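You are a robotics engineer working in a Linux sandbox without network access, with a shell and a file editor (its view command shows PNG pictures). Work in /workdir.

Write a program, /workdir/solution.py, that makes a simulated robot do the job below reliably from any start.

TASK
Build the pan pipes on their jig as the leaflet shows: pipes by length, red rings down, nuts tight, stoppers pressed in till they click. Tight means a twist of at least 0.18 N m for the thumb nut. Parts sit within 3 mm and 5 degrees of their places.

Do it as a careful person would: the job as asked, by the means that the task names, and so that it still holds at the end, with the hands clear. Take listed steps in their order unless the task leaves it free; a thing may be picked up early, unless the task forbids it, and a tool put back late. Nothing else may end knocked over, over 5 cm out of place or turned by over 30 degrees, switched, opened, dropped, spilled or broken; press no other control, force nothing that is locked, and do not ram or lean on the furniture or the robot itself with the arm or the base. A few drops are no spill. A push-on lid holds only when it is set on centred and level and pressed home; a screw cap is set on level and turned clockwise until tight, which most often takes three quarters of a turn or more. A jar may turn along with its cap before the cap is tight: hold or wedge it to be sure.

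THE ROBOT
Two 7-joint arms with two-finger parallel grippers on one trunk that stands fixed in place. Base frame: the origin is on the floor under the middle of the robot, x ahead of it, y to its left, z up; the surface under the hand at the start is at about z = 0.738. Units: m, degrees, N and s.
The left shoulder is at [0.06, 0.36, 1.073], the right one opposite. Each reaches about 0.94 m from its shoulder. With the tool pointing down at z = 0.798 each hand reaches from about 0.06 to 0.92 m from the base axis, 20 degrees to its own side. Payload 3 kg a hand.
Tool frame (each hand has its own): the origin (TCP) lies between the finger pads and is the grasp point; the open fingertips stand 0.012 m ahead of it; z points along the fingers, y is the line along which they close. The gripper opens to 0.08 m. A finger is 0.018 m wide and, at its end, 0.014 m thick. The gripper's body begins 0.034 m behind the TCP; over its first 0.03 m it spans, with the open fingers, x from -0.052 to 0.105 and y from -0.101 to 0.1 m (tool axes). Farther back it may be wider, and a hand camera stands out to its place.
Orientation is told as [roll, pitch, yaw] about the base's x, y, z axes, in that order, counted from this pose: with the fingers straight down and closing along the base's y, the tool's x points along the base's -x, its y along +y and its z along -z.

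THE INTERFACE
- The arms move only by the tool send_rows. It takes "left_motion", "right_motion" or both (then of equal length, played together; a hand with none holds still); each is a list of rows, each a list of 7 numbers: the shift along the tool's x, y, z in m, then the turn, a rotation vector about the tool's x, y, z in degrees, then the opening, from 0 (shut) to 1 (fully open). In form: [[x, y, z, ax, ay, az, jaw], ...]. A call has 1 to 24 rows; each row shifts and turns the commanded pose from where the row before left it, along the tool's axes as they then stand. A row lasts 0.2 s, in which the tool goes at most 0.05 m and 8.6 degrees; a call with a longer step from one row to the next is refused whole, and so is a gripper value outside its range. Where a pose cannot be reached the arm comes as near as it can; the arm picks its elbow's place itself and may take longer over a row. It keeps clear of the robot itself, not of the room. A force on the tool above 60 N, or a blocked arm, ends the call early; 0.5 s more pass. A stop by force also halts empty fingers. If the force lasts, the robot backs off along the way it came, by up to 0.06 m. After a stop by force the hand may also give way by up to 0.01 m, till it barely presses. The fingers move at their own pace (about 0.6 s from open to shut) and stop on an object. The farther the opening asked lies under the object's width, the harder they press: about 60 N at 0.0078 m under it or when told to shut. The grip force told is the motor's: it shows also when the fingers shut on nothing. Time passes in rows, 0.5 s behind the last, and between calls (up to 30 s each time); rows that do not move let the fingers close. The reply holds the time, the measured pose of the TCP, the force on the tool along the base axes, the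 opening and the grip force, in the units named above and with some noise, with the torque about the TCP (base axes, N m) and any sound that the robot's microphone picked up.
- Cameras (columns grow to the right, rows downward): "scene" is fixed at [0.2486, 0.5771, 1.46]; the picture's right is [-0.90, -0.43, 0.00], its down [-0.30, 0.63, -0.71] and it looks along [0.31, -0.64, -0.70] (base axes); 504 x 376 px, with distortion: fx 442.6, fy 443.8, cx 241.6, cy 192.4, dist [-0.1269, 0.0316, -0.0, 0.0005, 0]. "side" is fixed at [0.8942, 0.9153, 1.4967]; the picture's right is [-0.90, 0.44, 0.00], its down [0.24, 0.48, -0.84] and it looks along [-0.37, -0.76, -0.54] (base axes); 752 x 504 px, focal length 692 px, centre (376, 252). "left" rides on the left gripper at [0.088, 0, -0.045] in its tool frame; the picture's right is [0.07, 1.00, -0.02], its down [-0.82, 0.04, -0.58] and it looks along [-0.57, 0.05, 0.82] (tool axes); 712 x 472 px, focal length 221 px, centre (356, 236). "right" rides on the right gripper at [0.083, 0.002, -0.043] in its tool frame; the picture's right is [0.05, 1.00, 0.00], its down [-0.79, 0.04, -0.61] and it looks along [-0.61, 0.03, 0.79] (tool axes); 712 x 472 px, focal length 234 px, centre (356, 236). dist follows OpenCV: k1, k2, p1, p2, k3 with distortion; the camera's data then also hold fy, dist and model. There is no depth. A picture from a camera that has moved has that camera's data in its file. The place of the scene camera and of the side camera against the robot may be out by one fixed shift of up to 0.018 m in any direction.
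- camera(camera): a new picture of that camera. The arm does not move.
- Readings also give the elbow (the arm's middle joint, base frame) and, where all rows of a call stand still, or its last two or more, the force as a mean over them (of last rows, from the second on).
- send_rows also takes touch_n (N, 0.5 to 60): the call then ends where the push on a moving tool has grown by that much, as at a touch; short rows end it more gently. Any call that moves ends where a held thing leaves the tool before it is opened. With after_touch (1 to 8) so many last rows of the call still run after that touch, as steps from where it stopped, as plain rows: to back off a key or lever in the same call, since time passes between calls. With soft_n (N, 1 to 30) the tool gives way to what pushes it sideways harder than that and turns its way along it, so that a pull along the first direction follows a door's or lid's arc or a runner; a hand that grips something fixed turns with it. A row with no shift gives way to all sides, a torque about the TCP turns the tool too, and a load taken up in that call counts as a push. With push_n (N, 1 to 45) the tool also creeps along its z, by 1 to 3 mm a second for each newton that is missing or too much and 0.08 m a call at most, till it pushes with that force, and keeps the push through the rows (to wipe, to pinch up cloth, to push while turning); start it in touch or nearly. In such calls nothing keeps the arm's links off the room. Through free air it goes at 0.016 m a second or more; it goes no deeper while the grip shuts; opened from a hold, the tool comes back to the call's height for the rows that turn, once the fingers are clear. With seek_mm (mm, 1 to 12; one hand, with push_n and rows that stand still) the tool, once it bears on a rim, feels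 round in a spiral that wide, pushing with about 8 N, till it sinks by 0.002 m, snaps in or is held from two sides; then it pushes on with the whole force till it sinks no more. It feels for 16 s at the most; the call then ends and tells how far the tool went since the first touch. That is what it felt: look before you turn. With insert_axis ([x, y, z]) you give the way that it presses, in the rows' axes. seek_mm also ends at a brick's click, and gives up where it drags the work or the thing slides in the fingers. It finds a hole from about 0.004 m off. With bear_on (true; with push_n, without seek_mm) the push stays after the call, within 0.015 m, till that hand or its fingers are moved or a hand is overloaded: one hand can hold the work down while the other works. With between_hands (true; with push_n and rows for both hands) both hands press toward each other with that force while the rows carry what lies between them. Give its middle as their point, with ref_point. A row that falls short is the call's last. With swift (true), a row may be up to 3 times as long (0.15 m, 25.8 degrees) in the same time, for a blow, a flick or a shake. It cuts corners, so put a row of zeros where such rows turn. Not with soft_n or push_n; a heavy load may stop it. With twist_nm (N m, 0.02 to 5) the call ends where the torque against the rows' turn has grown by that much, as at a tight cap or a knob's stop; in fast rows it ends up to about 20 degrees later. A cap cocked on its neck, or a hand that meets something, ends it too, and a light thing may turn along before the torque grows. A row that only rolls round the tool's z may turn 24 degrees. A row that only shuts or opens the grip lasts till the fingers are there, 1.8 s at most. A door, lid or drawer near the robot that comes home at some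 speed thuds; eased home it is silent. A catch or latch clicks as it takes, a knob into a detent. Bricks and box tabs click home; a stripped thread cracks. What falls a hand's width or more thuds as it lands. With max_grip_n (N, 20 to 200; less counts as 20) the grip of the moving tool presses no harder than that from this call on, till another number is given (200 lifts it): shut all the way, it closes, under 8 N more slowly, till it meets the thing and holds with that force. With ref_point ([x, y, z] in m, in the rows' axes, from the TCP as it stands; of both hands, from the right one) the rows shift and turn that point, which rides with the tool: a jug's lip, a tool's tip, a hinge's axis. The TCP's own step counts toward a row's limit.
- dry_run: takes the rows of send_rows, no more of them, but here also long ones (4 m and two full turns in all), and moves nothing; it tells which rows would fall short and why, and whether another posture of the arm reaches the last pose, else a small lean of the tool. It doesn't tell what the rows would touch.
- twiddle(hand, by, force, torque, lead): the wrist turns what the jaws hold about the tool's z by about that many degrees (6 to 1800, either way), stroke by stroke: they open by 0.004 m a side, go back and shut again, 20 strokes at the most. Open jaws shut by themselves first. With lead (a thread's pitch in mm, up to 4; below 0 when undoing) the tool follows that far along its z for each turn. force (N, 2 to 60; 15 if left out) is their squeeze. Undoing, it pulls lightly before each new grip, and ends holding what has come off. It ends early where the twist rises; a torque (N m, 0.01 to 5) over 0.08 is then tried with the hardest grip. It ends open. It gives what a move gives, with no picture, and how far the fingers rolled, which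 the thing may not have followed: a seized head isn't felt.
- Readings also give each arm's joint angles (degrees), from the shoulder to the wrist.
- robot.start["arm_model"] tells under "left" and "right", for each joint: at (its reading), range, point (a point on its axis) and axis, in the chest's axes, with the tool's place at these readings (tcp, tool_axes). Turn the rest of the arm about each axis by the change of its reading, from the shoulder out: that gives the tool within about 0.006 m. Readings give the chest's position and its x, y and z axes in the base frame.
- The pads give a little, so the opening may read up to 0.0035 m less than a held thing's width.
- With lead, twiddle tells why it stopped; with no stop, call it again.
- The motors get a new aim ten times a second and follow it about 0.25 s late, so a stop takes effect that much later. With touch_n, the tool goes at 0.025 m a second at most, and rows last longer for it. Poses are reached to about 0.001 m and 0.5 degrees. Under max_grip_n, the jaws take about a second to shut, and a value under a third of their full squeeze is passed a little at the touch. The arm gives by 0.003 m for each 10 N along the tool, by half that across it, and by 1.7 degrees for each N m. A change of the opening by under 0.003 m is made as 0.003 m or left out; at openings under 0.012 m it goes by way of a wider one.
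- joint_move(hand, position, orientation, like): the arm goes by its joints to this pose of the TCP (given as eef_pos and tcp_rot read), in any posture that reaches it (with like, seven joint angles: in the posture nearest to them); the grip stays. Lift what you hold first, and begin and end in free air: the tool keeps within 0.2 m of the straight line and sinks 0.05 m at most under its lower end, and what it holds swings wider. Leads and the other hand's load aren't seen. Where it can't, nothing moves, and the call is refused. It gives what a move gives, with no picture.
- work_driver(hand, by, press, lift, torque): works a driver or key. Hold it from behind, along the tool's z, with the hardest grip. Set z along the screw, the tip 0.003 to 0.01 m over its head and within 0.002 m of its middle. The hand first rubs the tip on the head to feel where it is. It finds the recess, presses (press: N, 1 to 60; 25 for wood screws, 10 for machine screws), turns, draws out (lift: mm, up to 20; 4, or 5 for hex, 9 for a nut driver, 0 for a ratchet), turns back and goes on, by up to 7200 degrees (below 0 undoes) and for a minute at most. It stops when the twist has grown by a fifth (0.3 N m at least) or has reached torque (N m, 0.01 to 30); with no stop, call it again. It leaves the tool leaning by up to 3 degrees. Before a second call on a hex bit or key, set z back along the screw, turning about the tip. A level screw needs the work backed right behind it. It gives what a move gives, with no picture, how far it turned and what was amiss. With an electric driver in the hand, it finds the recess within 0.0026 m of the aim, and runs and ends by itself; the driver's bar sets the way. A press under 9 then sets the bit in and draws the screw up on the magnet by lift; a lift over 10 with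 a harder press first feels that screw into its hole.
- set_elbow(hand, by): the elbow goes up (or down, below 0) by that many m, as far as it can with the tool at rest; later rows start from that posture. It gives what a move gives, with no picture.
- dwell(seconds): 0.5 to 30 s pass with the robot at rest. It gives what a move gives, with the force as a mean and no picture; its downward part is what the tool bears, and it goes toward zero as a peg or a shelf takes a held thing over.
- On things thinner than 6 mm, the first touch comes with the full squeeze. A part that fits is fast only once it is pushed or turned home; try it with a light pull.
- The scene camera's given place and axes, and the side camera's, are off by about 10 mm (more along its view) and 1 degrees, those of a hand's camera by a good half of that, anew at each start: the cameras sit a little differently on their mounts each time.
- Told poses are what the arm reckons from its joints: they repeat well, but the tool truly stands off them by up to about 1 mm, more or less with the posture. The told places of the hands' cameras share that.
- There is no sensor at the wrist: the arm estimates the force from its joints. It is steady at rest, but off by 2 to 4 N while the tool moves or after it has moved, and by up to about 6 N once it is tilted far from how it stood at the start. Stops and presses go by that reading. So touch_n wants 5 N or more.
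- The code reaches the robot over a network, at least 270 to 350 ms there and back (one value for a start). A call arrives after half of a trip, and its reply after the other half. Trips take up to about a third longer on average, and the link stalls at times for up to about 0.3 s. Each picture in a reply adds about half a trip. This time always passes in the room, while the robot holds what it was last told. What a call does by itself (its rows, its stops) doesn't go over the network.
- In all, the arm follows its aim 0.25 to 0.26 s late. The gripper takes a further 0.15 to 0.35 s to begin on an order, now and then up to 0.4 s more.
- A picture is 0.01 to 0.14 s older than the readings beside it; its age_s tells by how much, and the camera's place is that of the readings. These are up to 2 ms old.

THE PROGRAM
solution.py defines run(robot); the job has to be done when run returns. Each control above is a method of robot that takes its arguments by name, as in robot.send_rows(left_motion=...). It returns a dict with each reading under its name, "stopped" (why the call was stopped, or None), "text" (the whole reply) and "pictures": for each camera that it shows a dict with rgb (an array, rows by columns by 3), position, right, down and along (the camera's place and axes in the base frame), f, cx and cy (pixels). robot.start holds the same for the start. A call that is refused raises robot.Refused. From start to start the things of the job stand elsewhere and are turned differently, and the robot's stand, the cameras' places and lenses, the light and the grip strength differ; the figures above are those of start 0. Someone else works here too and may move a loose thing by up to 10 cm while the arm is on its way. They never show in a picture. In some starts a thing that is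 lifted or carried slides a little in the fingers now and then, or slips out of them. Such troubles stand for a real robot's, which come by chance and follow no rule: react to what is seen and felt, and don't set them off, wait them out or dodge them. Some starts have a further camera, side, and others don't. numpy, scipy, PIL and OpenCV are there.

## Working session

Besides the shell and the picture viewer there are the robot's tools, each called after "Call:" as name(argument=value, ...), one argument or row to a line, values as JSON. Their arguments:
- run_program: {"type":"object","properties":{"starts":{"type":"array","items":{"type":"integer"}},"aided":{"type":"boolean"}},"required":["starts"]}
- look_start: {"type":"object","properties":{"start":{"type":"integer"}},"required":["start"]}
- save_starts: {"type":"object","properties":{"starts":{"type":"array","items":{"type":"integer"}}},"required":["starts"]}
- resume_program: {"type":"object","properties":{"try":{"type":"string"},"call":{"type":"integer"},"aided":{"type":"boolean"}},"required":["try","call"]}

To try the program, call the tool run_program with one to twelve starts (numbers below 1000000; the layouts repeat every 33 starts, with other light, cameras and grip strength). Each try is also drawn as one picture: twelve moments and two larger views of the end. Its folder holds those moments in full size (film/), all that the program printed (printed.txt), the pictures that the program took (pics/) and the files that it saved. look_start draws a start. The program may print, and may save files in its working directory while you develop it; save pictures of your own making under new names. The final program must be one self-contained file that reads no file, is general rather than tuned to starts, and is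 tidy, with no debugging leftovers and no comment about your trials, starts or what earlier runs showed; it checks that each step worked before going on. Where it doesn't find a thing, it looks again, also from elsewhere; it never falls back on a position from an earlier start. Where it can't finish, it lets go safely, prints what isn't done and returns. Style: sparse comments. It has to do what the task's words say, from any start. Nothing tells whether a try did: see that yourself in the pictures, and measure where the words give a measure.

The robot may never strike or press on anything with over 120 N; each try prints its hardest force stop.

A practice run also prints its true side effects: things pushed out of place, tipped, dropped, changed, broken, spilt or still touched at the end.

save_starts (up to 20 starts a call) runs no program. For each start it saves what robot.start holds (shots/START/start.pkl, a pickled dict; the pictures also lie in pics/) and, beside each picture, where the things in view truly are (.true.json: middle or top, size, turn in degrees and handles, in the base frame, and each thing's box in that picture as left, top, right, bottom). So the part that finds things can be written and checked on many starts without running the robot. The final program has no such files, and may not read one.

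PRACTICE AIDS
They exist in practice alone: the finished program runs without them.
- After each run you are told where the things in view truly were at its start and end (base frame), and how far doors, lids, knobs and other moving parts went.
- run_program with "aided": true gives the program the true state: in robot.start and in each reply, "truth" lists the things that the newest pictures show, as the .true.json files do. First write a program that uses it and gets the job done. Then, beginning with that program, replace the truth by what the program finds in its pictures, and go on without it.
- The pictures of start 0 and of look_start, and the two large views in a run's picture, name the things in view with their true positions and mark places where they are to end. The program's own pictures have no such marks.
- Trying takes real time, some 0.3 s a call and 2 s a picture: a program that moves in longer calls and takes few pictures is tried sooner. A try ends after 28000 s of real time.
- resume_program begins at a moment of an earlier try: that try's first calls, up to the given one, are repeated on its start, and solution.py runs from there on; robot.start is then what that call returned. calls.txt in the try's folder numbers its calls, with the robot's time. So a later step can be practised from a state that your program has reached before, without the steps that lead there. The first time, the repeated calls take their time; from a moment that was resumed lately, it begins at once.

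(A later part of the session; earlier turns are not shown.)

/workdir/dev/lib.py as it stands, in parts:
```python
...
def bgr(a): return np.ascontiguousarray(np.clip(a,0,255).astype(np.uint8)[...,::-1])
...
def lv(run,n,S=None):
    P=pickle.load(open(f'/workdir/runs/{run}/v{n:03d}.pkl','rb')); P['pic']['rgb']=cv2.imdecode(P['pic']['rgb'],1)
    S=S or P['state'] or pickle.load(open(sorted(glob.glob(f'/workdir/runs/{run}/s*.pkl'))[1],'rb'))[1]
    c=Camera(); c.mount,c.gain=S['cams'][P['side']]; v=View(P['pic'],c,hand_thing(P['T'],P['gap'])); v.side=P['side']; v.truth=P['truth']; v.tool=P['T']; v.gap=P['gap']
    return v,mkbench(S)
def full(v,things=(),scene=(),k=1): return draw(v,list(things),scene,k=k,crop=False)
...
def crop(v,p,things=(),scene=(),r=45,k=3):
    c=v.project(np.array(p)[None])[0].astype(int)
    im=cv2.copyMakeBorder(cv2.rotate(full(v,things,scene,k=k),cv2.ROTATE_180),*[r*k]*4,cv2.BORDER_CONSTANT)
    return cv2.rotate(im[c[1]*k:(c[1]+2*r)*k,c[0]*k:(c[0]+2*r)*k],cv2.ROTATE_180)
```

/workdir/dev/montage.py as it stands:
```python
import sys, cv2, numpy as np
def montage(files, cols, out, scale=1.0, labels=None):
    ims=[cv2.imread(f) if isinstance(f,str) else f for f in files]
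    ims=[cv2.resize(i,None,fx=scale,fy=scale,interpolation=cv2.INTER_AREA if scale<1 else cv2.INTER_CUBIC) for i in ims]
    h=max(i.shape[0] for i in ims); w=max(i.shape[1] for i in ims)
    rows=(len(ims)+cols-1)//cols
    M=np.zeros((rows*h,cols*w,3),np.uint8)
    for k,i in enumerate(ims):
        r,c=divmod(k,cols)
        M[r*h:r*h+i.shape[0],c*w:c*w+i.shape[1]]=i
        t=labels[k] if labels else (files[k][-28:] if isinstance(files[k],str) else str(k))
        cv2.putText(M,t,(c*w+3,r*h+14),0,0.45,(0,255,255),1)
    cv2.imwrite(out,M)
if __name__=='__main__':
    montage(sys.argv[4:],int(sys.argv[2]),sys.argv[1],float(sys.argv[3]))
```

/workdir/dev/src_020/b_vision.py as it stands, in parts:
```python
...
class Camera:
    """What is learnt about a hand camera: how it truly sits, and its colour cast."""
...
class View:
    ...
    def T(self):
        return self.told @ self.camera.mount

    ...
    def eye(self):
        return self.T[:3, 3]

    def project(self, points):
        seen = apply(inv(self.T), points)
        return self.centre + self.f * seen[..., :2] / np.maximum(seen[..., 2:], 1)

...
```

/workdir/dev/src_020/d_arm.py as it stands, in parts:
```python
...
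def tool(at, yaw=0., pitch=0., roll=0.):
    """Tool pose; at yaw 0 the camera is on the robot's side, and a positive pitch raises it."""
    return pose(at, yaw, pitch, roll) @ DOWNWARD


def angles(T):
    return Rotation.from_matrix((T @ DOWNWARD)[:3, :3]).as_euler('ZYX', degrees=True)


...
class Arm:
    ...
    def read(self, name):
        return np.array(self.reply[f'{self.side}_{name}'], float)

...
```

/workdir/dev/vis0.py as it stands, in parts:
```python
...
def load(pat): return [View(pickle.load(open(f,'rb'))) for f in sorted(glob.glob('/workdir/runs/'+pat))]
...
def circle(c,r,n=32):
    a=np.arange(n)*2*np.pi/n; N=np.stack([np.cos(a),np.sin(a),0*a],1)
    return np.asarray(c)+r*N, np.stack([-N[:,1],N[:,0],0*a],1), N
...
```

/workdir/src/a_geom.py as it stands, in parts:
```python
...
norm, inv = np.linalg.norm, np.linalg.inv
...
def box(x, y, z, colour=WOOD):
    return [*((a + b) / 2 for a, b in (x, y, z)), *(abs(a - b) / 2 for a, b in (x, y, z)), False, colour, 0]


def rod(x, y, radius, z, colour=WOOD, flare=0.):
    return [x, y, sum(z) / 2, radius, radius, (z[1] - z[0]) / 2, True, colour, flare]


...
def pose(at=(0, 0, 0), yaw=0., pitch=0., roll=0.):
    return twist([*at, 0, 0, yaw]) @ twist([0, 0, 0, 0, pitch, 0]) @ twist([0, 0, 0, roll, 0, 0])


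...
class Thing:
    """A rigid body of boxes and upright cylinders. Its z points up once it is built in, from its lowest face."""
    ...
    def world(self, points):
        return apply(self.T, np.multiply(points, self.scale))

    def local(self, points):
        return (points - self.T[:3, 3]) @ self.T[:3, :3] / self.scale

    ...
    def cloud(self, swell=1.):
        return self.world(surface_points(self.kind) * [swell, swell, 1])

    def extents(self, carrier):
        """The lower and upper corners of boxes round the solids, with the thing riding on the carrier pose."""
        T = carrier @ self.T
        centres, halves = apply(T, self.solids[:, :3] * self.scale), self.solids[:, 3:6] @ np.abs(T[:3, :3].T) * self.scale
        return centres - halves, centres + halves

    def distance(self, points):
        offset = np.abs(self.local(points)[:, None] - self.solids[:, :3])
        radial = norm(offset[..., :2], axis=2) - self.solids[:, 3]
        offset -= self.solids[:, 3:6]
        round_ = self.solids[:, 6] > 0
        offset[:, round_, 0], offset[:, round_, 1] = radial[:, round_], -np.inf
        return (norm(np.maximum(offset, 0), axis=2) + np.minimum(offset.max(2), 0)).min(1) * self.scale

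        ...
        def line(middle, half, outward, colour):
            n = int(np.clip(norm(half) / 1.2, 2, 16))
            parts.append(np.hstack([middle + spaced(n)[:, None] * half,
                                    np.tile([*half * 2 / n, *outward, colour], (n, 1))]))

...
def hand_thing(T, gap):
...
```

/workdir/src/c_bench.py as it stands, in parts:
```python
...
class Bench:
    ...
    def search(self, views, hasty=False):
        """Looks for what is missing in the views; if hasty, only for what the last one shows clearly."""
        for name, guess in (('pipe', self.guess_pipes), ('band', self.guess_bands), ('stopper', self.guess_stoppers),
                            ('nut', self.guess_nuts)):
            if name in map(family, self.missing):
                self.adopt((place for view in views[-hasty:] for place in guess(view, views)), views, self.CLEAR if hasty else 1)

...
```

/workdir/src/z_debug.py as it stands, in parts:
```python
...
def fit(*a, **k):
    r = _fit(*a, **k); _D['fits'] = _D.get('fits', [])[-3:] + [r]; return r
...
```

```bash
cd /workdir/dev && ./dr '023*' -a; grep -n 'DROP pipe 8' -B3 -A8 ../runs/023_start10/log.txt | cut -c1-170
```

```text
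== 023_start1 2270.4 #1028 END real 2342s
#164 pipe 3 [243,-53,273]: v041* pip@[244,-56,81]y0t0 c19
#241 pipe 4 [-78,35,275]: v054* pip@[-82,40,67]y0t0 c15
#294 pipe 5 [109,-94,359]: v063*** pip@[158,54,8]y-103t89 c18r:pip c13r:pip c10 GONE v074********* c14
#438 pipe 6 [-57,-52,240]: v091********* pip@[-16,-28,9]y-25t91 c48d:pip v103*** pip@[-15,-29,9]y-24t89 v107***** c57d:pip v115*** pip@[22,-37,9]y-17t89 v119***** c11d:pip v127*** pip@[154,-45,11]y-7t93 v131***** c26r:pip c15r:pip c9 c12
#741 pipe 7 [-175,-103,229]: v151* pip@[-180,-105,45]y0t0 v153******* c11
#854 pipe 8 [-109,66,221]: v172 sto@[-61,-47,8]y52t93 v173** pip@[-105,-19,7]y-111t91 c28r:pip GONE v177********* c24r:pip GONE v188 nut@[-272,35,6]y0t0 v189******** c26r:pip c19r:pip c15 c14
== 023_start10 1394.2 #651 END real 1560s
#181 pipe 4 [335,-54,371]: v046*** pip@[428,-50,6]y8t98 c62r:pip c14
#263 pipe 5 REAL: v061* pip@[-310,-133,61]y0t0 c11
#289 pipe 5 [-241,-138,250]: v065*** pip@[-217,-220,7]y-90t99 c67r:pip !fingers were stopped on way to pip c75r:pip c21r:pip c19r:pip
#359 pipe 5 REAL: v076*** pip@[-158,28,8]y0t91 c39r:pip c21r:pip c13 c16
#489 pipe 7 REAL: v100*** pip@[-155,-163,9]y-28t91 c5r:pip c28r:pip c17r:pip c10 c12
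#586 pipe 7 [221,40,175]: v117* pip@[222,40,45]y0t0 c9
== 023_start14 2752.4 #1184 END real 4021s
#156 pipe 3 [265,-103,304]: v041*** pip@[324,-178,10]y-57t91 c22r:pip !fingers were stopped on way to pip c36r:pip !fingers were stopped on way to pip v049********* c30r:pip c24r:pip c14
#327 pipe 4 [-141,-80,279]: v072*** pip@[-257,-139,8]y173t91 c4r:pip GONE v077*** pip@[-326,-84,8]y-174t91 c5r:pip c16r:pip c19r:pip c16 GONE v092********* c18
#550 pipe 5 [111,47,254]: v113***** pip@[111,45,61]y0t0 v119*** pip@[-73,-111,69]y-177t104 c10
#632 pipe 6: !fingers were stopped on way to pip c34r:pip !fingers were stopped on way to pip v132********* c35r:pip !something is in way under pipe 6') None !no pipe 6 is within reach') !SKIP
#751 pipe 7 [-3,-55,253]: v148*** pip@[-9,-18,35]y96t50 c15 GONE v153 sto@[-89,16,11]y0t0 c17 !jig is not where it was') c17 GONE v158********* c22 !fingers were stopped on way to pip v170********* pip@[365,115,8]y-111t90 c19 GONE v182*** pip@[-7,-18,35]y91t51 ..SKIP
#1010 pipe 8 [-133,-56,225]: v197*** pip@[45,6,29]y-80t74 c21r:pip c15r:pip GONE v204*** pip@[20,-23,7]y21t93 c17r:pip !fingers were stopped on way to pip c18r:pip c27r:pip c27r:pip !fingers were stopped on way to pip v215********* pip@[-140,-57,61]y0t0 sto@[5 ..SKIP
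== 023_start17 1327.8 #646 END real 1395s
#107 pipe 1 [4,-51,337]: v031********* pip@[2,-51,101]y139t0 c3
#198 pipe 2 [249,-143,322]: v048********* pip@[250,-141,89]y153t1 c14
#310 pipe 4: !right arm was stopped: harness: ca c16
#366 pipe 5 [158,-65,255]: v081*** pip@[183,-64,23]y-178t75 c19r:pip c15r:pip c9
#521 pipe 7 [-16,-22,232]: v107*** pip@[-34,16,17]y131t102 c27r:pip c19r:pip c10 c12
== 023_start18 1532.4 #670 END real 1799s
#208 pipe 4 [10,-39,278]: v049*** pip@[20,-35,8]y12t89 c72d:pip v055*** pip@[-135,-47,8]y2t91 c4r:pip c14r:pip c19r:pip !fingers were stopped on way to pip c21r:pip !fingers were stopped on way to pip v069********* c21r:pip !fingers were stopped on way to pip  ..SKIP
#414 pipe 5 [-51,-143,280]: v083*** pip@[-45,-206,11]y-89t88 None !no pipe 5 is within reach') !SKIP
#462 pipe 6 [-51,-88,234]: v090*** pip@[-49,-14,19]y90t102 c20r:pip c17r:pip c3
#573 pipe 7 [304,-44,323]: v107*** pip@[263,-88,8]y-60t91 c129r:pip c7
== 023_start2 1293.3 #599 END real 1699s
#131 pipe 2 [-67,-85,319]: v036*** pip@[-74,40,16]y93t96 c21r:pip c9
#285 pipe 5 [235,-66,291]: v063*** pip@[187,-85,8]y-62t91 c47r:sto !fingers were stopped on way to sto c50r:sto !fingers were stopped on way to sto v071********* c75r:sto !fingers were stopped on way to sto !SKIP
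#429 pipe 7: !right arm was stopped: harness: ca c14
#463 pipe 7 [249,-85,319]: v095*** pip@[307,-83,9]y112t89 c23r:pip !fingers were stopped on way to pip v101********* c24r:pip !fingers were stopped on way to pip c38r:pip !fingers were stopped on way to pip !SKIP
[(('pipe', 'SKIP'), 7), (('pipe', 'ok'), 24)]
793-1376.4 #642   look v126 right follow_load
794-1376.4 #642   load moved [ 0.   -0.27  0.42 -0.83  0.03  0.  ] tip [0.04 0.85 0.41] score [0.55 0.55] 
795-1376.4 #642   work moved True [-0.02  0.24 -0.41  0.    0.    0.14] 0.52 
796:1376.4 #644   DROP pipe 8 [-82.0, -103.0, 160.0]
797-1382.4 #645    . r 11  [ 513.  -315.   910.3] [76.0, -0.1, -1.2] F [-0.6, 1.1, 0.4] Tz -0.16 gap 0.0 0.1 e held thing left the tool  
798-1384.1 #646    . r 2  [ 513.  -315.   910.3] [76.0, -0.1, -1.2] F [-0.6, 1.1, 0.4] Tz -0.15 gap 6.0 0.1   
799-1385.9 #647    . r 5  [ 512.7 -315.2  942.9] [76.0, -0.1, -1.2] F [-0.8, -0.4, 0.5] Tz -0.16 gap 6.0 0.1   
800-1385.9 #648   look v127 right fit_part
801-1385.9 #648   seated pipe 8 0.74 
802-1385.9 #648 STEP bring the hands clear real 1555s
803-1391.6 #650    . r 20  [ 470.2 -170.8 1108.1] [-0.2, 0.2, -0.2] F [-1.0, 0.5, -0.9] Tz -0.06 gap 6.0 0.1   
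804-1394.2 #651    . r 0 {'hand': 'right', 'position': [0.335, -0.45, 1.107553573220684], 'orientation': [0.0, 0.0, 0.0], 'like': [-18, -50, 0, 156, 0, 75, -18]} [ 334.8 
```

```bash
cd /workdir/dev && for s in 2 18 14 10; do echo == $s; grep -B7 'TROUBLE.*were stopped' ../runs/023_start$s/log.txt | grep -v 'look\|MISSED' | grep 'touch_n.: 8\|descend' | cut -c1-150 | paste - - | cut -c8-190 | sed 's/row [0-9]* (.* hand): .*#/#/'; done; grep -h 'force on the tool [^c]' ../runs/023_start10/log.txt | cut -c1-200
```

```text
== 2
#313    . l 6 {'touch_n': 8} [553.7  87.7 758.4] [-93.3, -22.6, 0.4] F [-0.8, -3.2, 1.6] Tz 0.22 gap 31.1 0.0 #313   descend left 5.2 off [ 0.
#331    . l 6 {'touch_n': 8} [553.4  87.8 758.6] [-92.5, -23.1, 0.4] F [-0.6, -3.2, 1.2] Tz 0.15 gap 31.1 0.0 #331   descend left 5.7 off [0.5
#381    . l 5 {'touch_n': 8} [549.1  78.5 763.9] [14.0, -0.2, 0.4] F [-0.7, -2.2, 0.8] Tz 0.1 gap 31.5 0.0 #381   descend left 3.9 off [ 0.
#493    . r 11 {'touch_n': 8} [591.8 233.  768.6] [-165.0, 43.8, -0.2] F [-2.7, 0.6, -1.3] Tz -0.09 gap 29.0 0.0 #493   descend left 16.0 off [-0
#547    . r 12 {'touch_n': 8} [591.6 232.8 768. ] [-164.7, 44.5, 0.1] F [-4.1, -0.7, 2.1] Tz -0.09 gap 29.4 0.0 #547   descend left 16.0 off [-0
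#565    . r 12 {'touch_n': 8} [592.4 232.5 768.6] [-164.6, 44.3, -0.1] F [-4.0, 0.1, -0.3] Tz -0.16 gap 29.7 0.1 #565   descend left 17.5 off [-0
== 18
#320    . r 6 {'touch_n': 8} [530.6  -9.6 773.8] [125.5, 44.3, -0.6] F [0.5, -1.6, 2.8] Tz 0.11 gap 28.2 0.1 #320   descend left 6.0 off [0.0
#338    . r 6 {'touch_n': 8} [529.8 -11.  773.7] [125.9, 44.4, -0.6] F [0.9, -2.0, 1.7] Tz -0.03 gap 28.2 0.0 #338   descend left 6.1 off [-0.
#392    . r 5 {'touch_n': 8} [531.4 -11.3 772.4] [125.0, 43.3, -1.2] F [1.3, -1.3, 0.0] Tz -0.12 gap 29.1 0.1 #392   descend left 4.3 off [0.8
== 14
#185    . l 12 {'touch_n': 8} [746.1 252.1 790.4] [-151.6, -1.2, 0.0] F [1.1, 0.8, 1.3] Tz -0.03 gap 27.4 0.0 #185   descend left 21.9 off [-0
#203    . l 12 {'touch_n': 8} [746.2 251.7 790.6] [-152.0, -1.2, 0.1] F [1.2, 0.6, 0.1] Tz -0.01 gap 27.4 0.1 #203   descend left 21.7 off [-0
#632    . l 5 {'touch_n': 8} [686.8 -93.5 828. ] [89.1, -13.7, -44.9] F [-1.4, 1.5, -1.8] Tz -0.15 gap 28.1 0.2 #632   descend left 4.1 off [-4.
#650    . l 5 {'touch_n': 8} [686.6 -91.7 825.3] [92.3, -13.9, -45.0] F [-1.1, 3.5, -1.7] Tz -0.17 gap 28.3 1.2 #650   descend left 3.8 off [-4.
#870    . l 4 {'touch_n': 8} [586.5 -39.7 807.8] [165.2, 30.1, -12.5] F [-2.5, 0.4, 8.3] Tz -0.05 gap 30.0 1.1   	2018.5 #870   descend left 3.9 off [-0.54 -2.46]
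#1082    . l 9 {'touch_n': 8} [562.3 157.4 777.1] [85.2, 44.2, -0.1] F [-0.8, -0.9, 5.9] Tz 0.15 gap 30.2 0.0 #1082   descend left 9.4 off [ 0
#1109    . l 8 {'touch_n': 8} [562.4 167.3 775.8] [84.5, 44.2, -0.2] F [-2.8, 0.0, 6.0] Tz 0.21 gap 30.2 0.1 #1109   descend left 7.2 off [0.
== 10
#318    . r 10 {'touch_n': 8} [ 585.6 -463.8  774.6] [177.3, 12.9, 29.8] F [-0.7, -2.6, 1.9] Tz -0.14 gap 30.4 0.0 #318   descend left 11.7 off [0.
 868.0 #392    . r 16 {'touch_n': 6} [ 337.4 -397.8  760. ] [75.8, 0.1, -0.1] F [-0.2, 0.6, 2.9] Tz 0.02 gap 16.1 22.6 row 16 (right hand): the force on the tool passed its limit at 8  
```

```bash
cd /workdir/dev && cat > t45.py <<'E'
# last picture before a call: RUN:call ...
from lib import *
ims=[]
for a in sys.argv[2:]:
    run,c,*o=a.split(':'); n=None; L=[]
    for l in open(f'/workdir/runs/{run}/log.txt'):
        m=re.search(r'#(\d+)\s+look v(\d+)',l)
        if m and int(m[1])<=int(c): L.append(int(m[2]))
    n=L[-1-int(o[0]) if o else -1]; v,b=lv(run,n); im=full(v,b.loose,b.things)[20:452,106:606]
    ims.append(cv2.resize(im,None,fx=.8,fy=.8,interpolation=cv2.INTER_AREA)); print(a,n,b.rings.local(v.tool[:3,3]).round(),angles(v.tool).round(), 'mat %.1f'%b.mat)
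montage(ims,int(sys.argv[1]),'m.png')
E
python3 t45.py 3 023_start2:313 023_start2:493:1 023_start18:320:1 023_start14:185:1 023_start10:318:1 023_start14:632:1; ./lg 023_start10 385 395 a | cut -c1-220
```

```text
023_start2:313 68 [148. -32.  41.] [-91. -23.  -0.] mat 736.5
023_start2:493:1 99 [295. -54. 132.] [-164.   44.   -0.] mat 736.5
023_start18:320:1 65 [-128.   68.  134.] [127.  45.  -0.] mat 752.7
023_start14:185:1 45 [ 293. -130.  135.] [-152.   -1.    0.] mat 751.3
023_start10:318:1 69 [-148. -203.  129.] [178.  13.  31.] mat 747.6
023_start14:632:1 128 [-44.   3. 194.] [ 89. -14. -45.] mat 751.3
 849.2 #385 . r 4 [ 355.3 -397. 796.2] [75.9, 0.8, -0.1] F [-0.8, 0.2, -0.4] Tz 0.0 gap 30.6 0.0 
 850.3 #386 . r 1 [ 355.5 -397.2 795.4] [75.9, 0.4, 0.2] F [-0.5, 0.5, -0.6] Tz -0.01 gap 30.6 0.0 
 854.6 #387 . r 16 {'touch_n': 6} [ 355. -397.5 760.3] [75.9, 0.4, 0.2] F [-0.8, -0.4, -0.2] Tz -0.13 gap 30.6 0.1 row 16 (right hand): the force on the tool changed by as much as 
 854.6 #387 descend left -1.9 off [-0.16 -0.11]
 854.6 #387 reached True [ 0.05 0.35 0.65 0.07 -0. 0. ]
 856.9 #388 . r 3 {'max_grip_n': 28} [ 355. -397.5 760.3] [75.9, 0.4, 0.2] F [-0.8, -0.6, -1.1] Tz -0.12 gap 16.1 22.3 
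 858.7 #389 . r 5 [ 354.7 -397.9 798.4] [76.0, 0.4, 0.2] F [-1.2, 1.3, -0.3] Tz -0.19 gap 16.8 0.0 
 858.7 #389 picked gap 16.8 of 17.1
 863.4 #391 . r 9 [ 337.4 -397.7 793.3] [76.0, 0.1, -0.2] F [-1.2, 0.2, -0.5] Tz 0.05 gap 16.1 22.2 
 863.4 #391 SWING 36 [ 89. 31. -72. 167. 85. 29. -141.]
 868.0 #392 . r 16 {'touch_n': 6} [ 337.4 -397.8 760. ] [75.8, 0.1, -0.1] F [-0.2, 0.6, 2.9] Tz 0.02 gap 16.1 22.6 row 16 (right hand): the force on the tool passed its limit at 8 
 868.0 #392 descend left -1.3 off [-0.55 -0.25]
 870.1 #393 . r 2 [ 337.7 -398. 760. ] [75.8, 0.0, 0.0] F [0.4, 0.2, 0.0] Tz 0.05 gap 22.1 0.1 
 872.2 #394 . r 5 [ 337.3 -397.6 792.4] [75.8, -0.1, 0.0] F [-0.5, 0.2, -0.9] Tz -0.08 gap 22.1 0.1 
 872.2 #394 PLAN 6s ('right', 'pipe 5', 0, 'cost 21', 'at', [-161.0, 44.0, 8.0], '[360.1 -310.2 763.7 | 75.8 45.0 0.0]', 'open 29.1', 'rest', '[431.5 -45.2 856.8 | 105.8 -45.0 -0.0]')
```

View /workdir/dev/m.png

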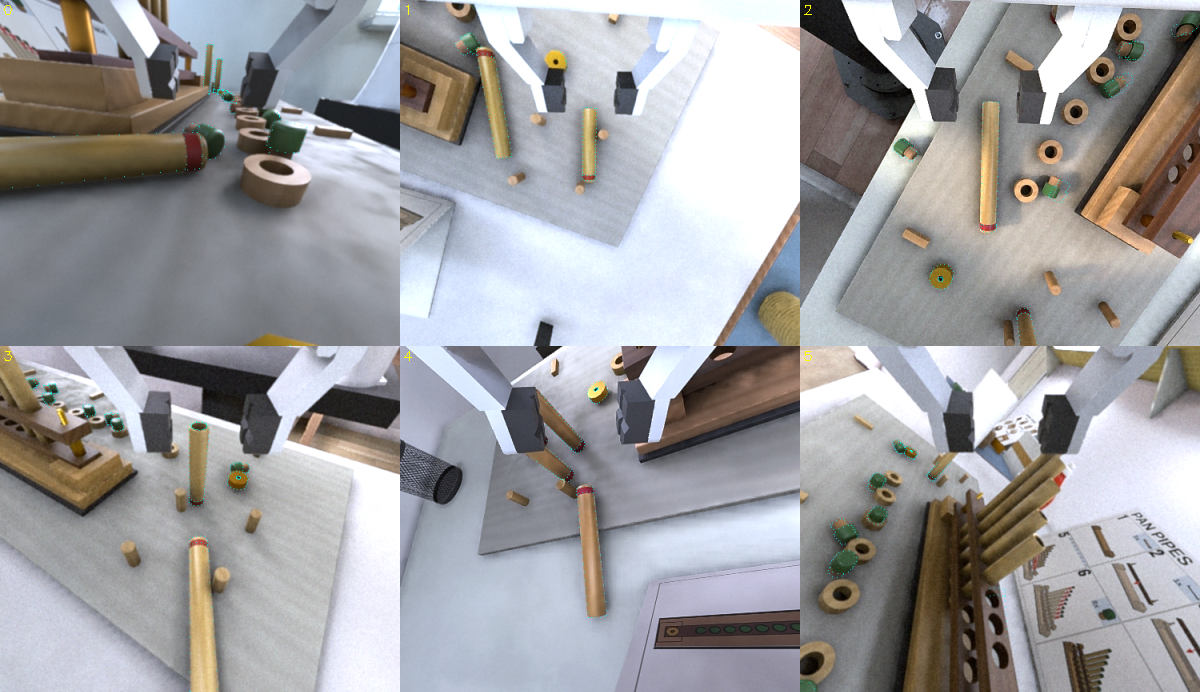

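```bash
cd /workdir/dev && cat > t46.py <<'E'
from lib import *
cv2.setNumThreads(1)
ims=[]
for run in ('023_start2','023_start14','023_start10','023_start1','023_start17','019_start4'):
    U=[lv(run,n) for n in (6,7,8,14,15,16)]; b=U[0][1]; V=[u[0] for u in U]; out=[]
    for s in (-1,1):
      for x,y in ((240, -79), (240, -156), (317.5, -67), (317.5, -140)):
        p=Thing('peg',b.rings.T@pose(np.array([x*s,y,0])*b.scale),b.scale,(np.array([rod(0,0,4.5,(0,26))],float),[]))
        sc=fit([p],V[:3] if s<0 else V[3:],(8,8,0,0,0,0),b.loose,rounds=3); out.append('%4.0f,%4.0f(%.1f)'%(*b.rings.local(p.middle)[:2],sc))
    print(run,'%.3f'%b.scale,*out)
    if len(ims)<6:
      for v,s in ((V[1],-1),(V[4],1)): ims.append(crop(v,b.rings.world([280*s,-110,10]),[b.fixed[1]],b.things,r=60))
montage(ims,3,'m.png')
E
python3 t46.py
```

```text
023_start2 1.002 -240, -79(0.0) -231,-142(0.3) -318, -69(0.5) -300,-153(0.5)  239, -63(0.4)  240,-156(0.0)  296, -72(0.0)  318,-140(0.0)
023_start14 0.978 -255, -90(0.6) -267,-178(0.4) -333, -53(0.0) -340,-133(0.7)  239, -80(0.4)  252,-177(0.5)  315, -65(0.4)  316,-137(0.5)
023_start10 1.017 -230, -98(0.6) -246,-136(0.4) -316, -70(0.5) -313,-133(0.5)  260, -79(0.5)  240,-140(0.6)  339, -53(0.0)  329,-117(0.0)
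023_start1 1.003 -240, -79(0.0) -252,-148(0.0) -317,-103(0.2) -340,-145(0.0)  243, -59(0.6)  259,-158(0.6)  292, -63(0.0)  347,-137(0.0)
023_start17 0.978 -240, -78(0.4) -241,-135(0.5) -307, -52(0.0) -293,-136(0.0)  239, -78(0.5)  239,-155(0.5)  328, -46(0.0)  307,-153(0.5)
019_start4 1.026 -261, -78(0.4) -251,-159(0.7) -316, -89(0.0) -294,-128(0.0)  241, -77(0.5)  239,-155(0.5)  302, -74(0.6)  343,-142(0.7)
```

View /workdir/dev/m.png

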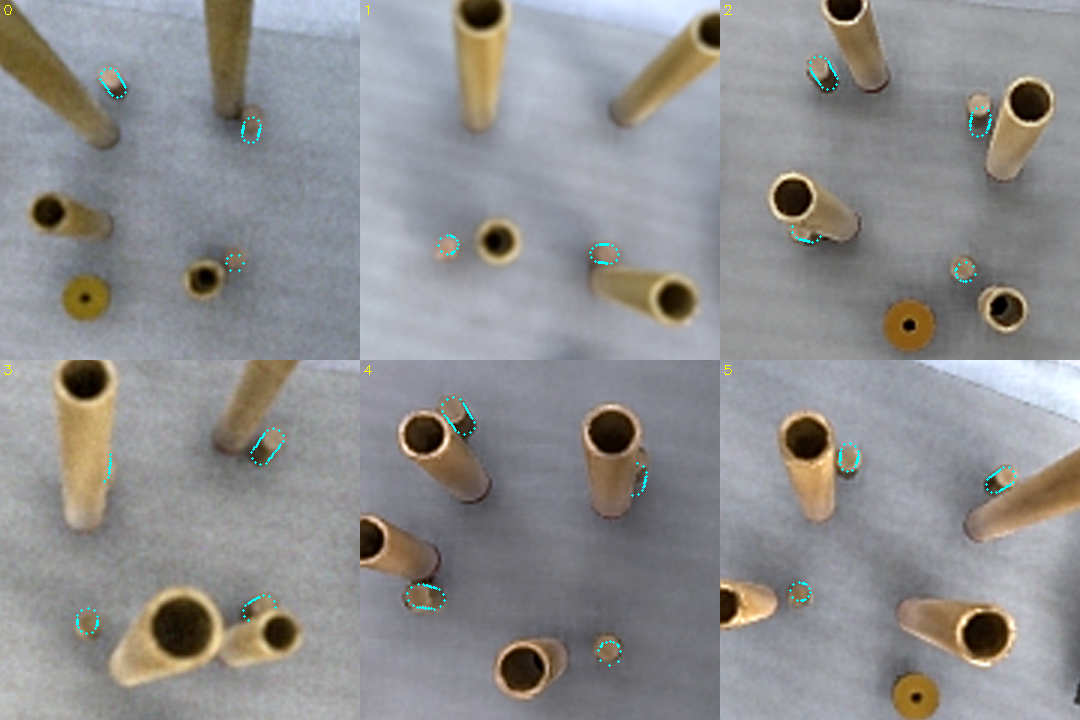

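```bash
cd /workdir/dev && cat > t46.py <<'E'
from lib import *
cv2.setNumThreads(1)
ims=[]
for run,n0 in (('019_start9',117),('020_start19',216),('023_start1',189)):
    U=[lv(run,n) for n in range(n0,n0+9)]; b=U[-1][1]; V=[u[0] for u in U]; out=[]
    for s in (-1,1):
      for x,y in ((240, -79), (240, -156), (317.5, -67), (317.5, -144)):
        best=None
        for h,r in itertools.product((24,27,30,33),(4.5,5.5)):
            p=Thing('peg',b.rings.T@pose(np.array([x*s,y,0])*b.scale),b.scale,(np.array([rod(0,0,r,(0,h))],float),[]))
            W=sorted(V,key=lambda v:norm(v.eye-p.middle))[:5]
            sc=fit([p],W,(2,2,0,0,0,0),b.things,rounds=2); best=max(best or (0,),(sc,*b.rings.local(p.middle)[:2],h,r))
        out.append('%.1f:%4.0f,%4.0f h%d r%.1f'%best)
    print(run,'%.3f'%b.scale,*out,sep=' | '); out=[]
    for x in (-273,-60.5,60.5,273):
        best=None
        for h,l,w in itertools.product((7.6,),(16,18,20,22),(4,5,6)):
            p=Thing('peg',b.rings.T@pose(np.array([x,75,0])*b.scale),b.scale,(np.array([box((-w,w),(-l,l),(0,h))],float),[]))
            W=sorted(V,key=lambda v:norm(v.eye-p.middle))[:5]
            sc=fit([p],W,(2,2,0,0,0,0),b.built+b.loose,rounds=2); best=max(best or (0,),(sc,*b.rings.local(p.middle)[:2],l,w))
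        out.append('%.1f:%4.0f,%4.0f l%d w%.1f'%best)
    print('   ',*out,sep=' | ')
E
python3 t46.py; ./lg 023_start18 312 322 a | cut -c1-220; ./lg 023_start2 306 314 a | cut -c1-220
```

```text
019_start9 | 1.013 | 0.7:-240, -78 h27 r5.5 | 0.8:-240,-155 h27 r5.5 | 0.8:-317, -69 h27 r5.5 | 0.8:-317,-145 h27 r5.5 | 0.8: 240, -79 h24 r5.5 | 0.7: 240,-156 h24 r5.5 | 0.8: 317, -65 h24 r5.5 | 0.7: 317,-137 h24 r5.5
    | 0.6:-275,  74 l16 w5.0 | 0.6: -61,  74 l16 w5.0 | 0.6:  60,  74 l16 w5.0 | 0.6: 275,  75 l16 w5.0
020_start19 | 0.989 | 0.8:-240, -79 h27 r5.5 | 0.7:-240,-156 h24 r5.5 | 0.8:-317, -69 h27 r5.5 | 0.8:-317,-146 h27 r5.5 | 0.8: 240, -79 h27 r5.5 | 0.8: 240,-156 h24 r5.5 | 0.8: 317, -64 h24 r5.5 | 0.8: 317,-137 h24 r5.5
    | 0.6:-276,  74 l16 w5.0 | 0.6: -61,  74 l16 w5.0 | 0.6:  60,  75 l16 w5.0 | 0.6: 275,  75 l16 w5.0
023_start1 | 1.003 | 0.6:-240, -79 h24 r5.5 | 0.6:-240,-156 h24 r5.5 | 0.6:-317, -69 h24 r5.5 | 0.6:-317,-147 h24 r5.5 | 0.7: 240, -79 h27 r5.5 | 0.8: 240,-156 h27 r5.5 | 0.8: 317, -65 h27 r5.5 | 0.8: 317,-137 h27 r5.5
    | 0.6:-275,  75 l16 w5.0 | 0.6: -61,  75 l16 w5.0 | 0.6:  60,  76 l16 w5.0 | 0.6: 276,  74 l16 w5.0
 722.1 #312 . r 8 [530.3 -10.3 885.2] [126.9, 44.8, -0.1] F [-0.6, -0.9, -1.4] Tz 0.19 gap 28.2 0.1 
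 722.1 #313 look v065 right observe
 725.6 #315 . r 8 [529.4 -9.9 808.2] [126.3, 44.8, -0.1] F [0.9, -1.0, -1.3] Tz 0.0 gap 28.2 0.2 
 725.6 #316 look v066 right observe
 728.2 #317 . r 4 [530.5 -10. 803.3] [125.9, 44.8, -0.1] F [-0.9, -2.8, -1.1] Tz 0.16 gap 28.2 0.0 
 729.2 #318 . r 1 [530. -11. 800.9] [125.9, 44.8, -0.1] F [-0.7, -1.1, -0.8] Tz -0.06 gap 28.2 0.1 
 732.6 #319 . r 16 {'touch_n': 6} [530.3 -10.7 773.9] [125.7, 44.3, -0.4] F [-0.2, -1.8, -1.3] Tz 0.23 gap 28.2 0.0 row 13 (right hand): the force on the tool changed by as much as 
 734.3 #320 . r 6 {'touch_n': 8} [530.6 -9.6 773.8] [125.5, 44.3, -0.6] F [0.5, -1.6, 2.8] Tz 0.11 gap 28.2 0.1 row 4 (right hand): the force on the tool changed by as much as 
 734.3 #320 descend left 6.0 off [0.06 1.33]
 734.3 #320 TROUBLE Trouble('the fingers were stopped on the way to the pipe 4') 
 736.0 #321 . r 4 [529.9 -10.6 773.6] [125.5, 44.3, -0.6] F [0.0, -3.0, 1.5] Tz 0.16 gap 28.2 0.0 
 737.8 #322 . r 4 [530.5 -9.9 803.3] [125.9, 45.0, 0.0] F [0.7, -0.7, -1.7] Tz -0.1 gap 28.2 0.0 
 652.1 #306 look v067 left observe
 655.5 #308 . l 8 [552.1 87.7 777.8] [-90.7, -23.1, -0.2] F [0.4, -3.0, -0.1] Tz 0.03 gap 31.1 0.1 
 655.5 #308 SWING 26 [-10. 38. 34. 128. 9. 12. -82.]
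 655.5 #309 look v068 left observe
 657.6 #310 . l 4 [552.5 88.2 774.7] [-92.6, -23.1, -0.2] F [-1.0, -2.4, 2.8] Tz 0.26 gap 31.1 0.1 
 658.8 #311 . l 1 [553.1 87.6 773.7] [-93.2, -22.7, 0.1] F [-0.6, -3.4, 0.4] Tz 0.14 gap 31.1 0.0 
 661.4 #312 . l 13 {'touch_n': 6} [553.5 87.6 758.6] [-93.2, -22.6, 0.1] F [-0.6, -3.3, 1.7] Tz 0.18 gap 31.1 0.1 row 9 (left hand): the force on the tool changed by as much as w 
 662.9 #313 . l 6 {'touch_n': 8} [553.7 87.7 758.4] [-93.3, -22.6, 0.4] F [-0.8, -3.2, 1.6] Tz 0.22 gap 31.1 0.0 row 4 (left hand): the force on the tool changed by as much as w 
 662.9 #313 descend left 5.2 off [ 0.63 -0.23]
 662.9 #313 TROUBLE Trouble('the fingers were stopped on the way to the stopper') 
 665.2 #314 . r 4 [ 335. -450.6 1096.1] [0.0, 0.0, 0.0] F [-0.3, 1.6, -0.5] Tz 0.03 gap 0.0 22.7 
```

```bash
cd /workdir/dev && python3 - <<'E'
from lib import *
import json
P=json.load(open('../start0/pics/000_side.json')); print(P.keys())
f=[x for x in glob.glob('../shots/0/*.pkl')]; print(f)
S=pickle.load(open(f[0],'rb')); P=S['pictures']['side']
T=tool(np.array(S['left_eef_pos'])*1000,*S['left_tcp_rot'][::-1]); h=hand_thing(T,80)
v=View(P,Camera(),hand_thing(pose([0,0,-999]),0))
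k=5; im=cv2.resize(bgr(v.rgb*1.6),None,fx=k,fy=k,interpolation=cv2.INTER_CUBIC)
for s in h.solids[:4]:
    c=np.array(list(itertools.product((1,-1),repeat=3))); uv=(v.project(h.world(s[:3]+c*s[3:6]))+.5)*k
    for i,j in itertools.combinations(range(8),2):
        if np.abs(c[i]-c[j]).sum()==2: cv2.line(im,tuple(uv[i].astype(int)),tuple(uv[j].astype(int)),(255,255,0),1)
for p in ([9,47,12],[-9,47,12]): cv2.circle(im,tuple(((v.project(h.world(p))+.5)*k).astype(int)),3,(0,0,255),-1)
cv2.imwrite('m.png',im[110*k:290*k,270*k:470*k])
E
```

```text
dict_keys(['position', 'right', 'down', 'along', 'f', 'cx', 'cy', 'age_s'])
['../shots/0/start.pkl']
```

View /workdir/dev/m.png

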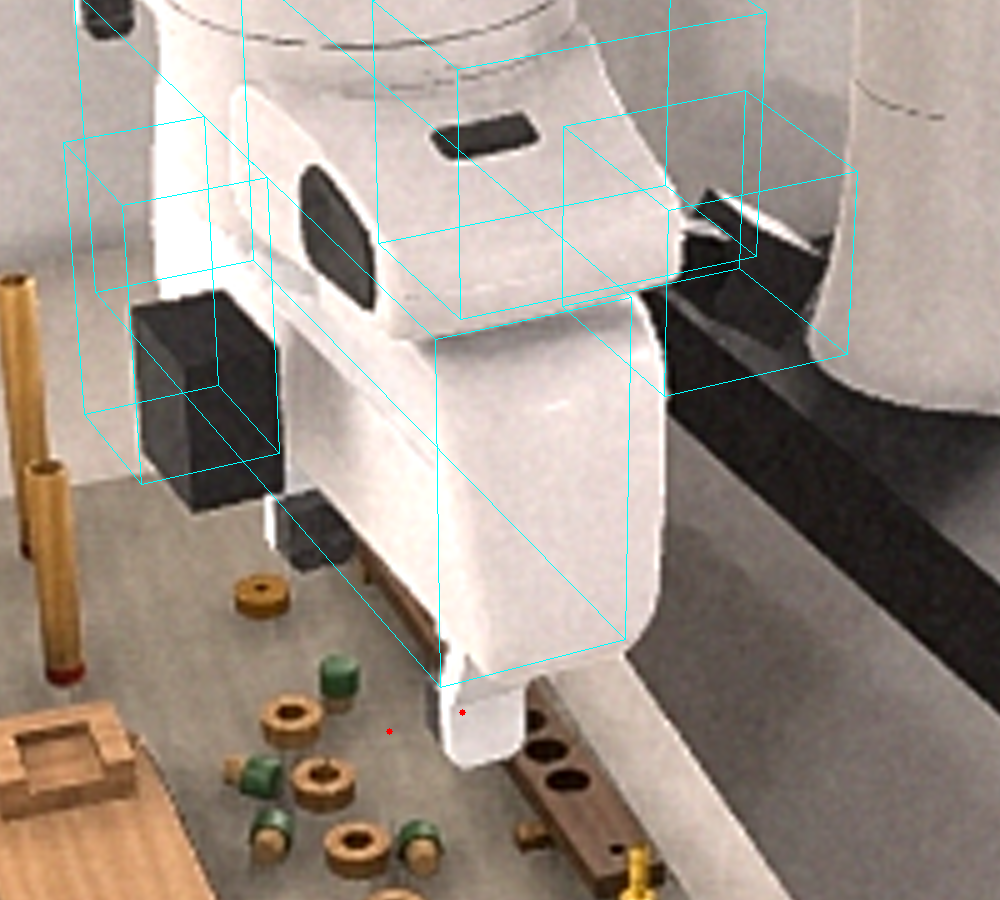

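```bash
cd /workdir/dev && python3 - <<'E'
from lib import *
ims=[]
for run,ns,T,g in (('023_start18',range(69,79),tool([530.6,-9.6,773.8],125.5,44.3,-.6),28),('023_start2',range(71,81),tool([553.7,87.7,758.4],-93.3,-22.6,.4),31),('023_start10',range(65,69),tool([585.6,-463.8,774.6],177.3,12.9,29.8),30.4)):
    U=[lv(run,n) for n in ns]; h=hand_thing(T,g); v,b=min(U,key=lambda u:norm(u[0].eye-T[:3,3]))
    print(run,b.rings.local(T[:3,3]).round(),[(t.kind,b.rings.local(t.middle).round().tolist(),round(h.distance(t.cloud()).min(),1)) for t in b.things if h.distance(t.cloud()).min()<25], (h.extents(np.eye(4))[0][:,2]-b.mat).round(), b.missing)
    k=3; im=cv2.resize(bgr(v.rgb*v.camera.gain*1.1),None,fx=k,fy=k,interpolation=cv2.INTER_CUBIC)
    c=np.array(list(itertools.product((1,-1),repeat=3)))
    for s in h.solids:
        for p in h.world(s[:3]+c*s[3:6]):
            if p[2]<b.mat+30: cv2.circle(im,tuple(((v.project(p)+.5)*k).astype(int)),2,(0,0,255) if p[2]<b.mat+18 else (255,255,0),-1)
    u=((v.project(T[:3,3])+.5)*k).astype(int); ims.append(cv2.rotate(im[max(u[1]-210,0):u[1]+210,u[0]-210:u[0]+210],cv2.ROTATE_180))
montage(ims,3,'m.png')
E
```

```text
023_start18 [-128.   68.   21.] [('rings', [0.0, 0.0, 5.0], np.float64(22.5)), ('pegs', [0.0, 0.0, 13.0], np.float64(10.3)), ('pipe 8', [0.0, 66.0, 40.0], np.float64(10.6)), ('stopper', [-30.0, -19.0, 8.0], np.float64(19.6)), ('pipe 4', [-169.0, 46.0, 7.0], np.float64(4.2))] [ 30.  18. 101.  87.  67.   6.  20.  27.   6.  20.  28.] []
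023_start2 [148. -33.  22.] [('rings', [0.0, 0.0, 5.0], np.float64(4.1)), ('pegs', [0.0, 0.0, 13.0], np.float64(21.4)), ('jig', [-1.0, -104.0, 19.0], np.float64(1.9)), ('post band', [-1.0, -104.0, 59.0], np.float64(11.0)), ('plain band', [-1.0, -104.0, 71.0], np.float64(6.9)), ('pipe 7', [295.0, -73.0, 45.0], np.float64(14.8)), ('nut', [235.0, -11.0, 6.0], np.float64(14.1)), ('stopper', [140.0, 10.0, 11.0], np.float64(6.1)), ('stopper', [140.0, -34.0, 8.0], np.float64(2.9)), ('pipe 5', [187.0, -85.0, 8.0], np.float64(3.8))] [ 45.  73.  17.  52. 107.   7.  26.  36.   7.  25.  36.] []
023_start10 [-206. -208.   27.] [('jig', [-0.0, -102.0, 19.0], np.float64(24.4)), ('plain band', [-0.0, -102.0, 70.0], np.float64(21.6))] [ 2. 46. 67. 82. 88. 22. 41. 53.  0. 14. 21.] ['pipe 5']
```

View /workdir/dev/m.png

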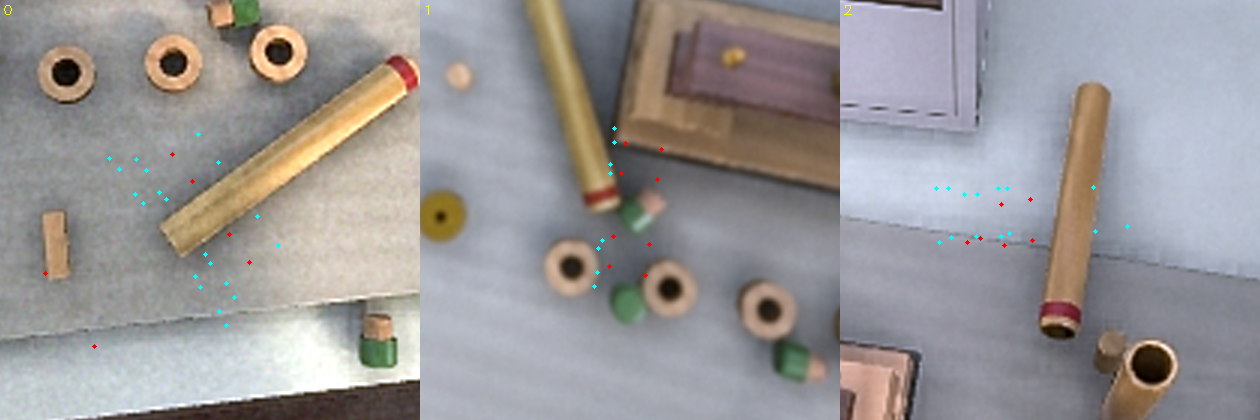

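```bash
cd /workdir/dev && python3 - <<'E'
import re,glob,collections
C=collections.defaultdict(list)
for f in sorted(glob.glob('../runs/019*/log.txt')+glob.glob('../runs/02[03]*/log.txt')):
    L=open(f).read().split('\n'); mat=None
    for i,l in enumerate(L):
        if 'CAMERA' in l: mat=float(re.findall(r'\[([^\]]*)\]',l)[1].split()[2])
        if 'descend left' in l and "touch_n" in L[i-1]:
            a=re.findall(r'\[([^\]]*)\]',L[i-1]); z=float(a[0].split()[2]); p=float(a[1].split(',')[1])
            if p>42: C[round(p/5)*5].append((round(z-mat,1),'T' if 'force on' in L[i-1] else ''))
for k in C: print(k,' '.join('%s%s'%x for x in sorted(C[k])))
E
```

```text
45 4.7 14.1T 14.3T 14.4 14.4T 14.5 14.6 14.6T 14.7 14.7 14.7 14.7T 14.7T 14.8 14.8 14.8 14.8 14.8T 15.0 15.1 15.1 15.1 15.1T 15.3 15.5 15.5T 15.6 15.7 15.7 15.7 16.6 16.6 20.2T 21.5T 21.6T 23.6T 24.9T 31.2T 31.8T 31.8T
50 14.0 14.5 14.6 14.7 14.8 15.0 15.1 15.1 15.1 15.1 15.3 15.3 15.6 15.7 15.7 15.7 16.2 16.4 16.7 16.8
55 3.9
```

```bash
cd /workdir/dev && grep -B1 GONE ../runs/023*/log.txt | grep -v '^--' | sed 's/..\/runs\/023_//; s/\/log.txt//' | awk '{$2="";print}' | paste - - | sed 's/start[0-9]*: *[0-9.]* *#*[0-9]* GONE//' | cut -c1-200; ./lg 023_start14 550 600 | grep -v ' \. ' | cut -c1-200 | head -30
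```

```text
start1-  #361 look v073 right observe	 [('stopper', [155.0, 33.0, 8.0])]
start1-1960.9  look v176 right observe	 [('stopper', [-91.0, -29.0, 8.0])]
start1-2057.9  look v187 right observe	 [('nut', [-272.0, 34.0, 6.0])]
start14-  #98 look v029 left observe	 [('stopper', [182.0, 12.0, 8.0])]
start14-  #348 look v076 right observe	 [('pipe 5', [-258.0, -82.0, 61.0])]
start14-  #436 look v091 right observe	 [('pipe 6', [-2.0, 61.0, 51.0])]
start14-1707.9  look v144 left observe	 [('stopper', [128.0, 20.0, 11.0]), ('stopper', [76.0, 2.0, 11.0]), ('stopper', [46.0, 18.0, 8.0])]
start14-1817.1  look v152 left observe	 [('stopper', [-99.0, 2.0, 11.0])]
start14-1904.2  look v157 right observe	 [('stopper', [-6.0, -1.0, 11.0])]
start14-2131.4  look v181 right observe	 [('pipe 7', [-9.0, -18.0, 35.0])]
start14-2458.8  look v203 left observe	 [('pipe 7', [-9.0, -21.0, 35.0])]
1197.6 #550 TROUBLE Slip('the pipe 5 slipped out of the fingers') 
1209.8 #556 fold [-39. -34. 54. 131. 29. 72. 1.] [-17. -50. -1. 155. -0. 75. -18.]
1215.7 #559 look v113 left look_at
1215.7 #559 search [] missing ['pipe 5', 'pipe 6']
1219.5 #562 look v114 left look_at
1219.5 #562 search [] missing ['pipe 5', 'pipe 6']
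1223.6 #565 look v115 left look_at
1223.6 #565 search [] missing ['pipe 5', 'pipe 6']
1227.8 #568 look v116 left look_at
1227.8 #568 search [] missing ['pipe 5', 'pipe 6']
1263.0 #570 SWING 25 [21. 45. 31. 64. 0. 97. 48.]
1263.0 #571 look v117 left look_at
1263.0 #571 search [] missing ['pipe 5', 'pipe 6']
1270.8 #574 fold [ -2. -20. 24. 132. 9. 67. 18.] [-17. -50. -1. 156. -0. 75. -18.]
1276.7 #577 look v118 right look_at
1276.7 #577 FOUND pipe 5 [111, 45, 61] yaw 0 tilt 0
1276.7 #577 search [('pipe 5', 1, [111.0, 45.0, 61.0])] missing ['pipe 6']
1283.8 #580 fold [ -2. -20. 24. 132. 9. 67. 18.] [-17. -50. -1. 156. -1. 75. -18.]
1289.2 #583 look v119 left look_at
1289.2 #583 search [] missing ['pipe 6']
1296.3 #586 fold [ 0. -20. 22. 132. 8. 67. 18.] [-17. -50. -1. 155. -0. 75. -18.]
1302.0 #589 look v120 right look_at
1302.0 #589 search [] missing ['pipe 6']
1306.0 #592 look v121 right look_at
1306.0 #592 search [] missing ['pipe 6']
1309.9 #595 look v122 right look_at
1309.9 #595 search [] missing ['pipe 6']
1309.9 #595 FOUND pipe 6 [-73, -111, 69] yaw -177 tilt 104
1309.9 #595 search [] missing []
1309.9 #595 PLAN 1s ('right', 'pipe 5', 1, 'cost 10', 'at', [111.0, 45.0, 61.0], '[557.3 86.5 854.8 | 15.0 -18.0 0.0]', 'open 28.4', 'build', '[690.9 -44.4 874.4 | 85.0 -18.0 0.0]')
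```

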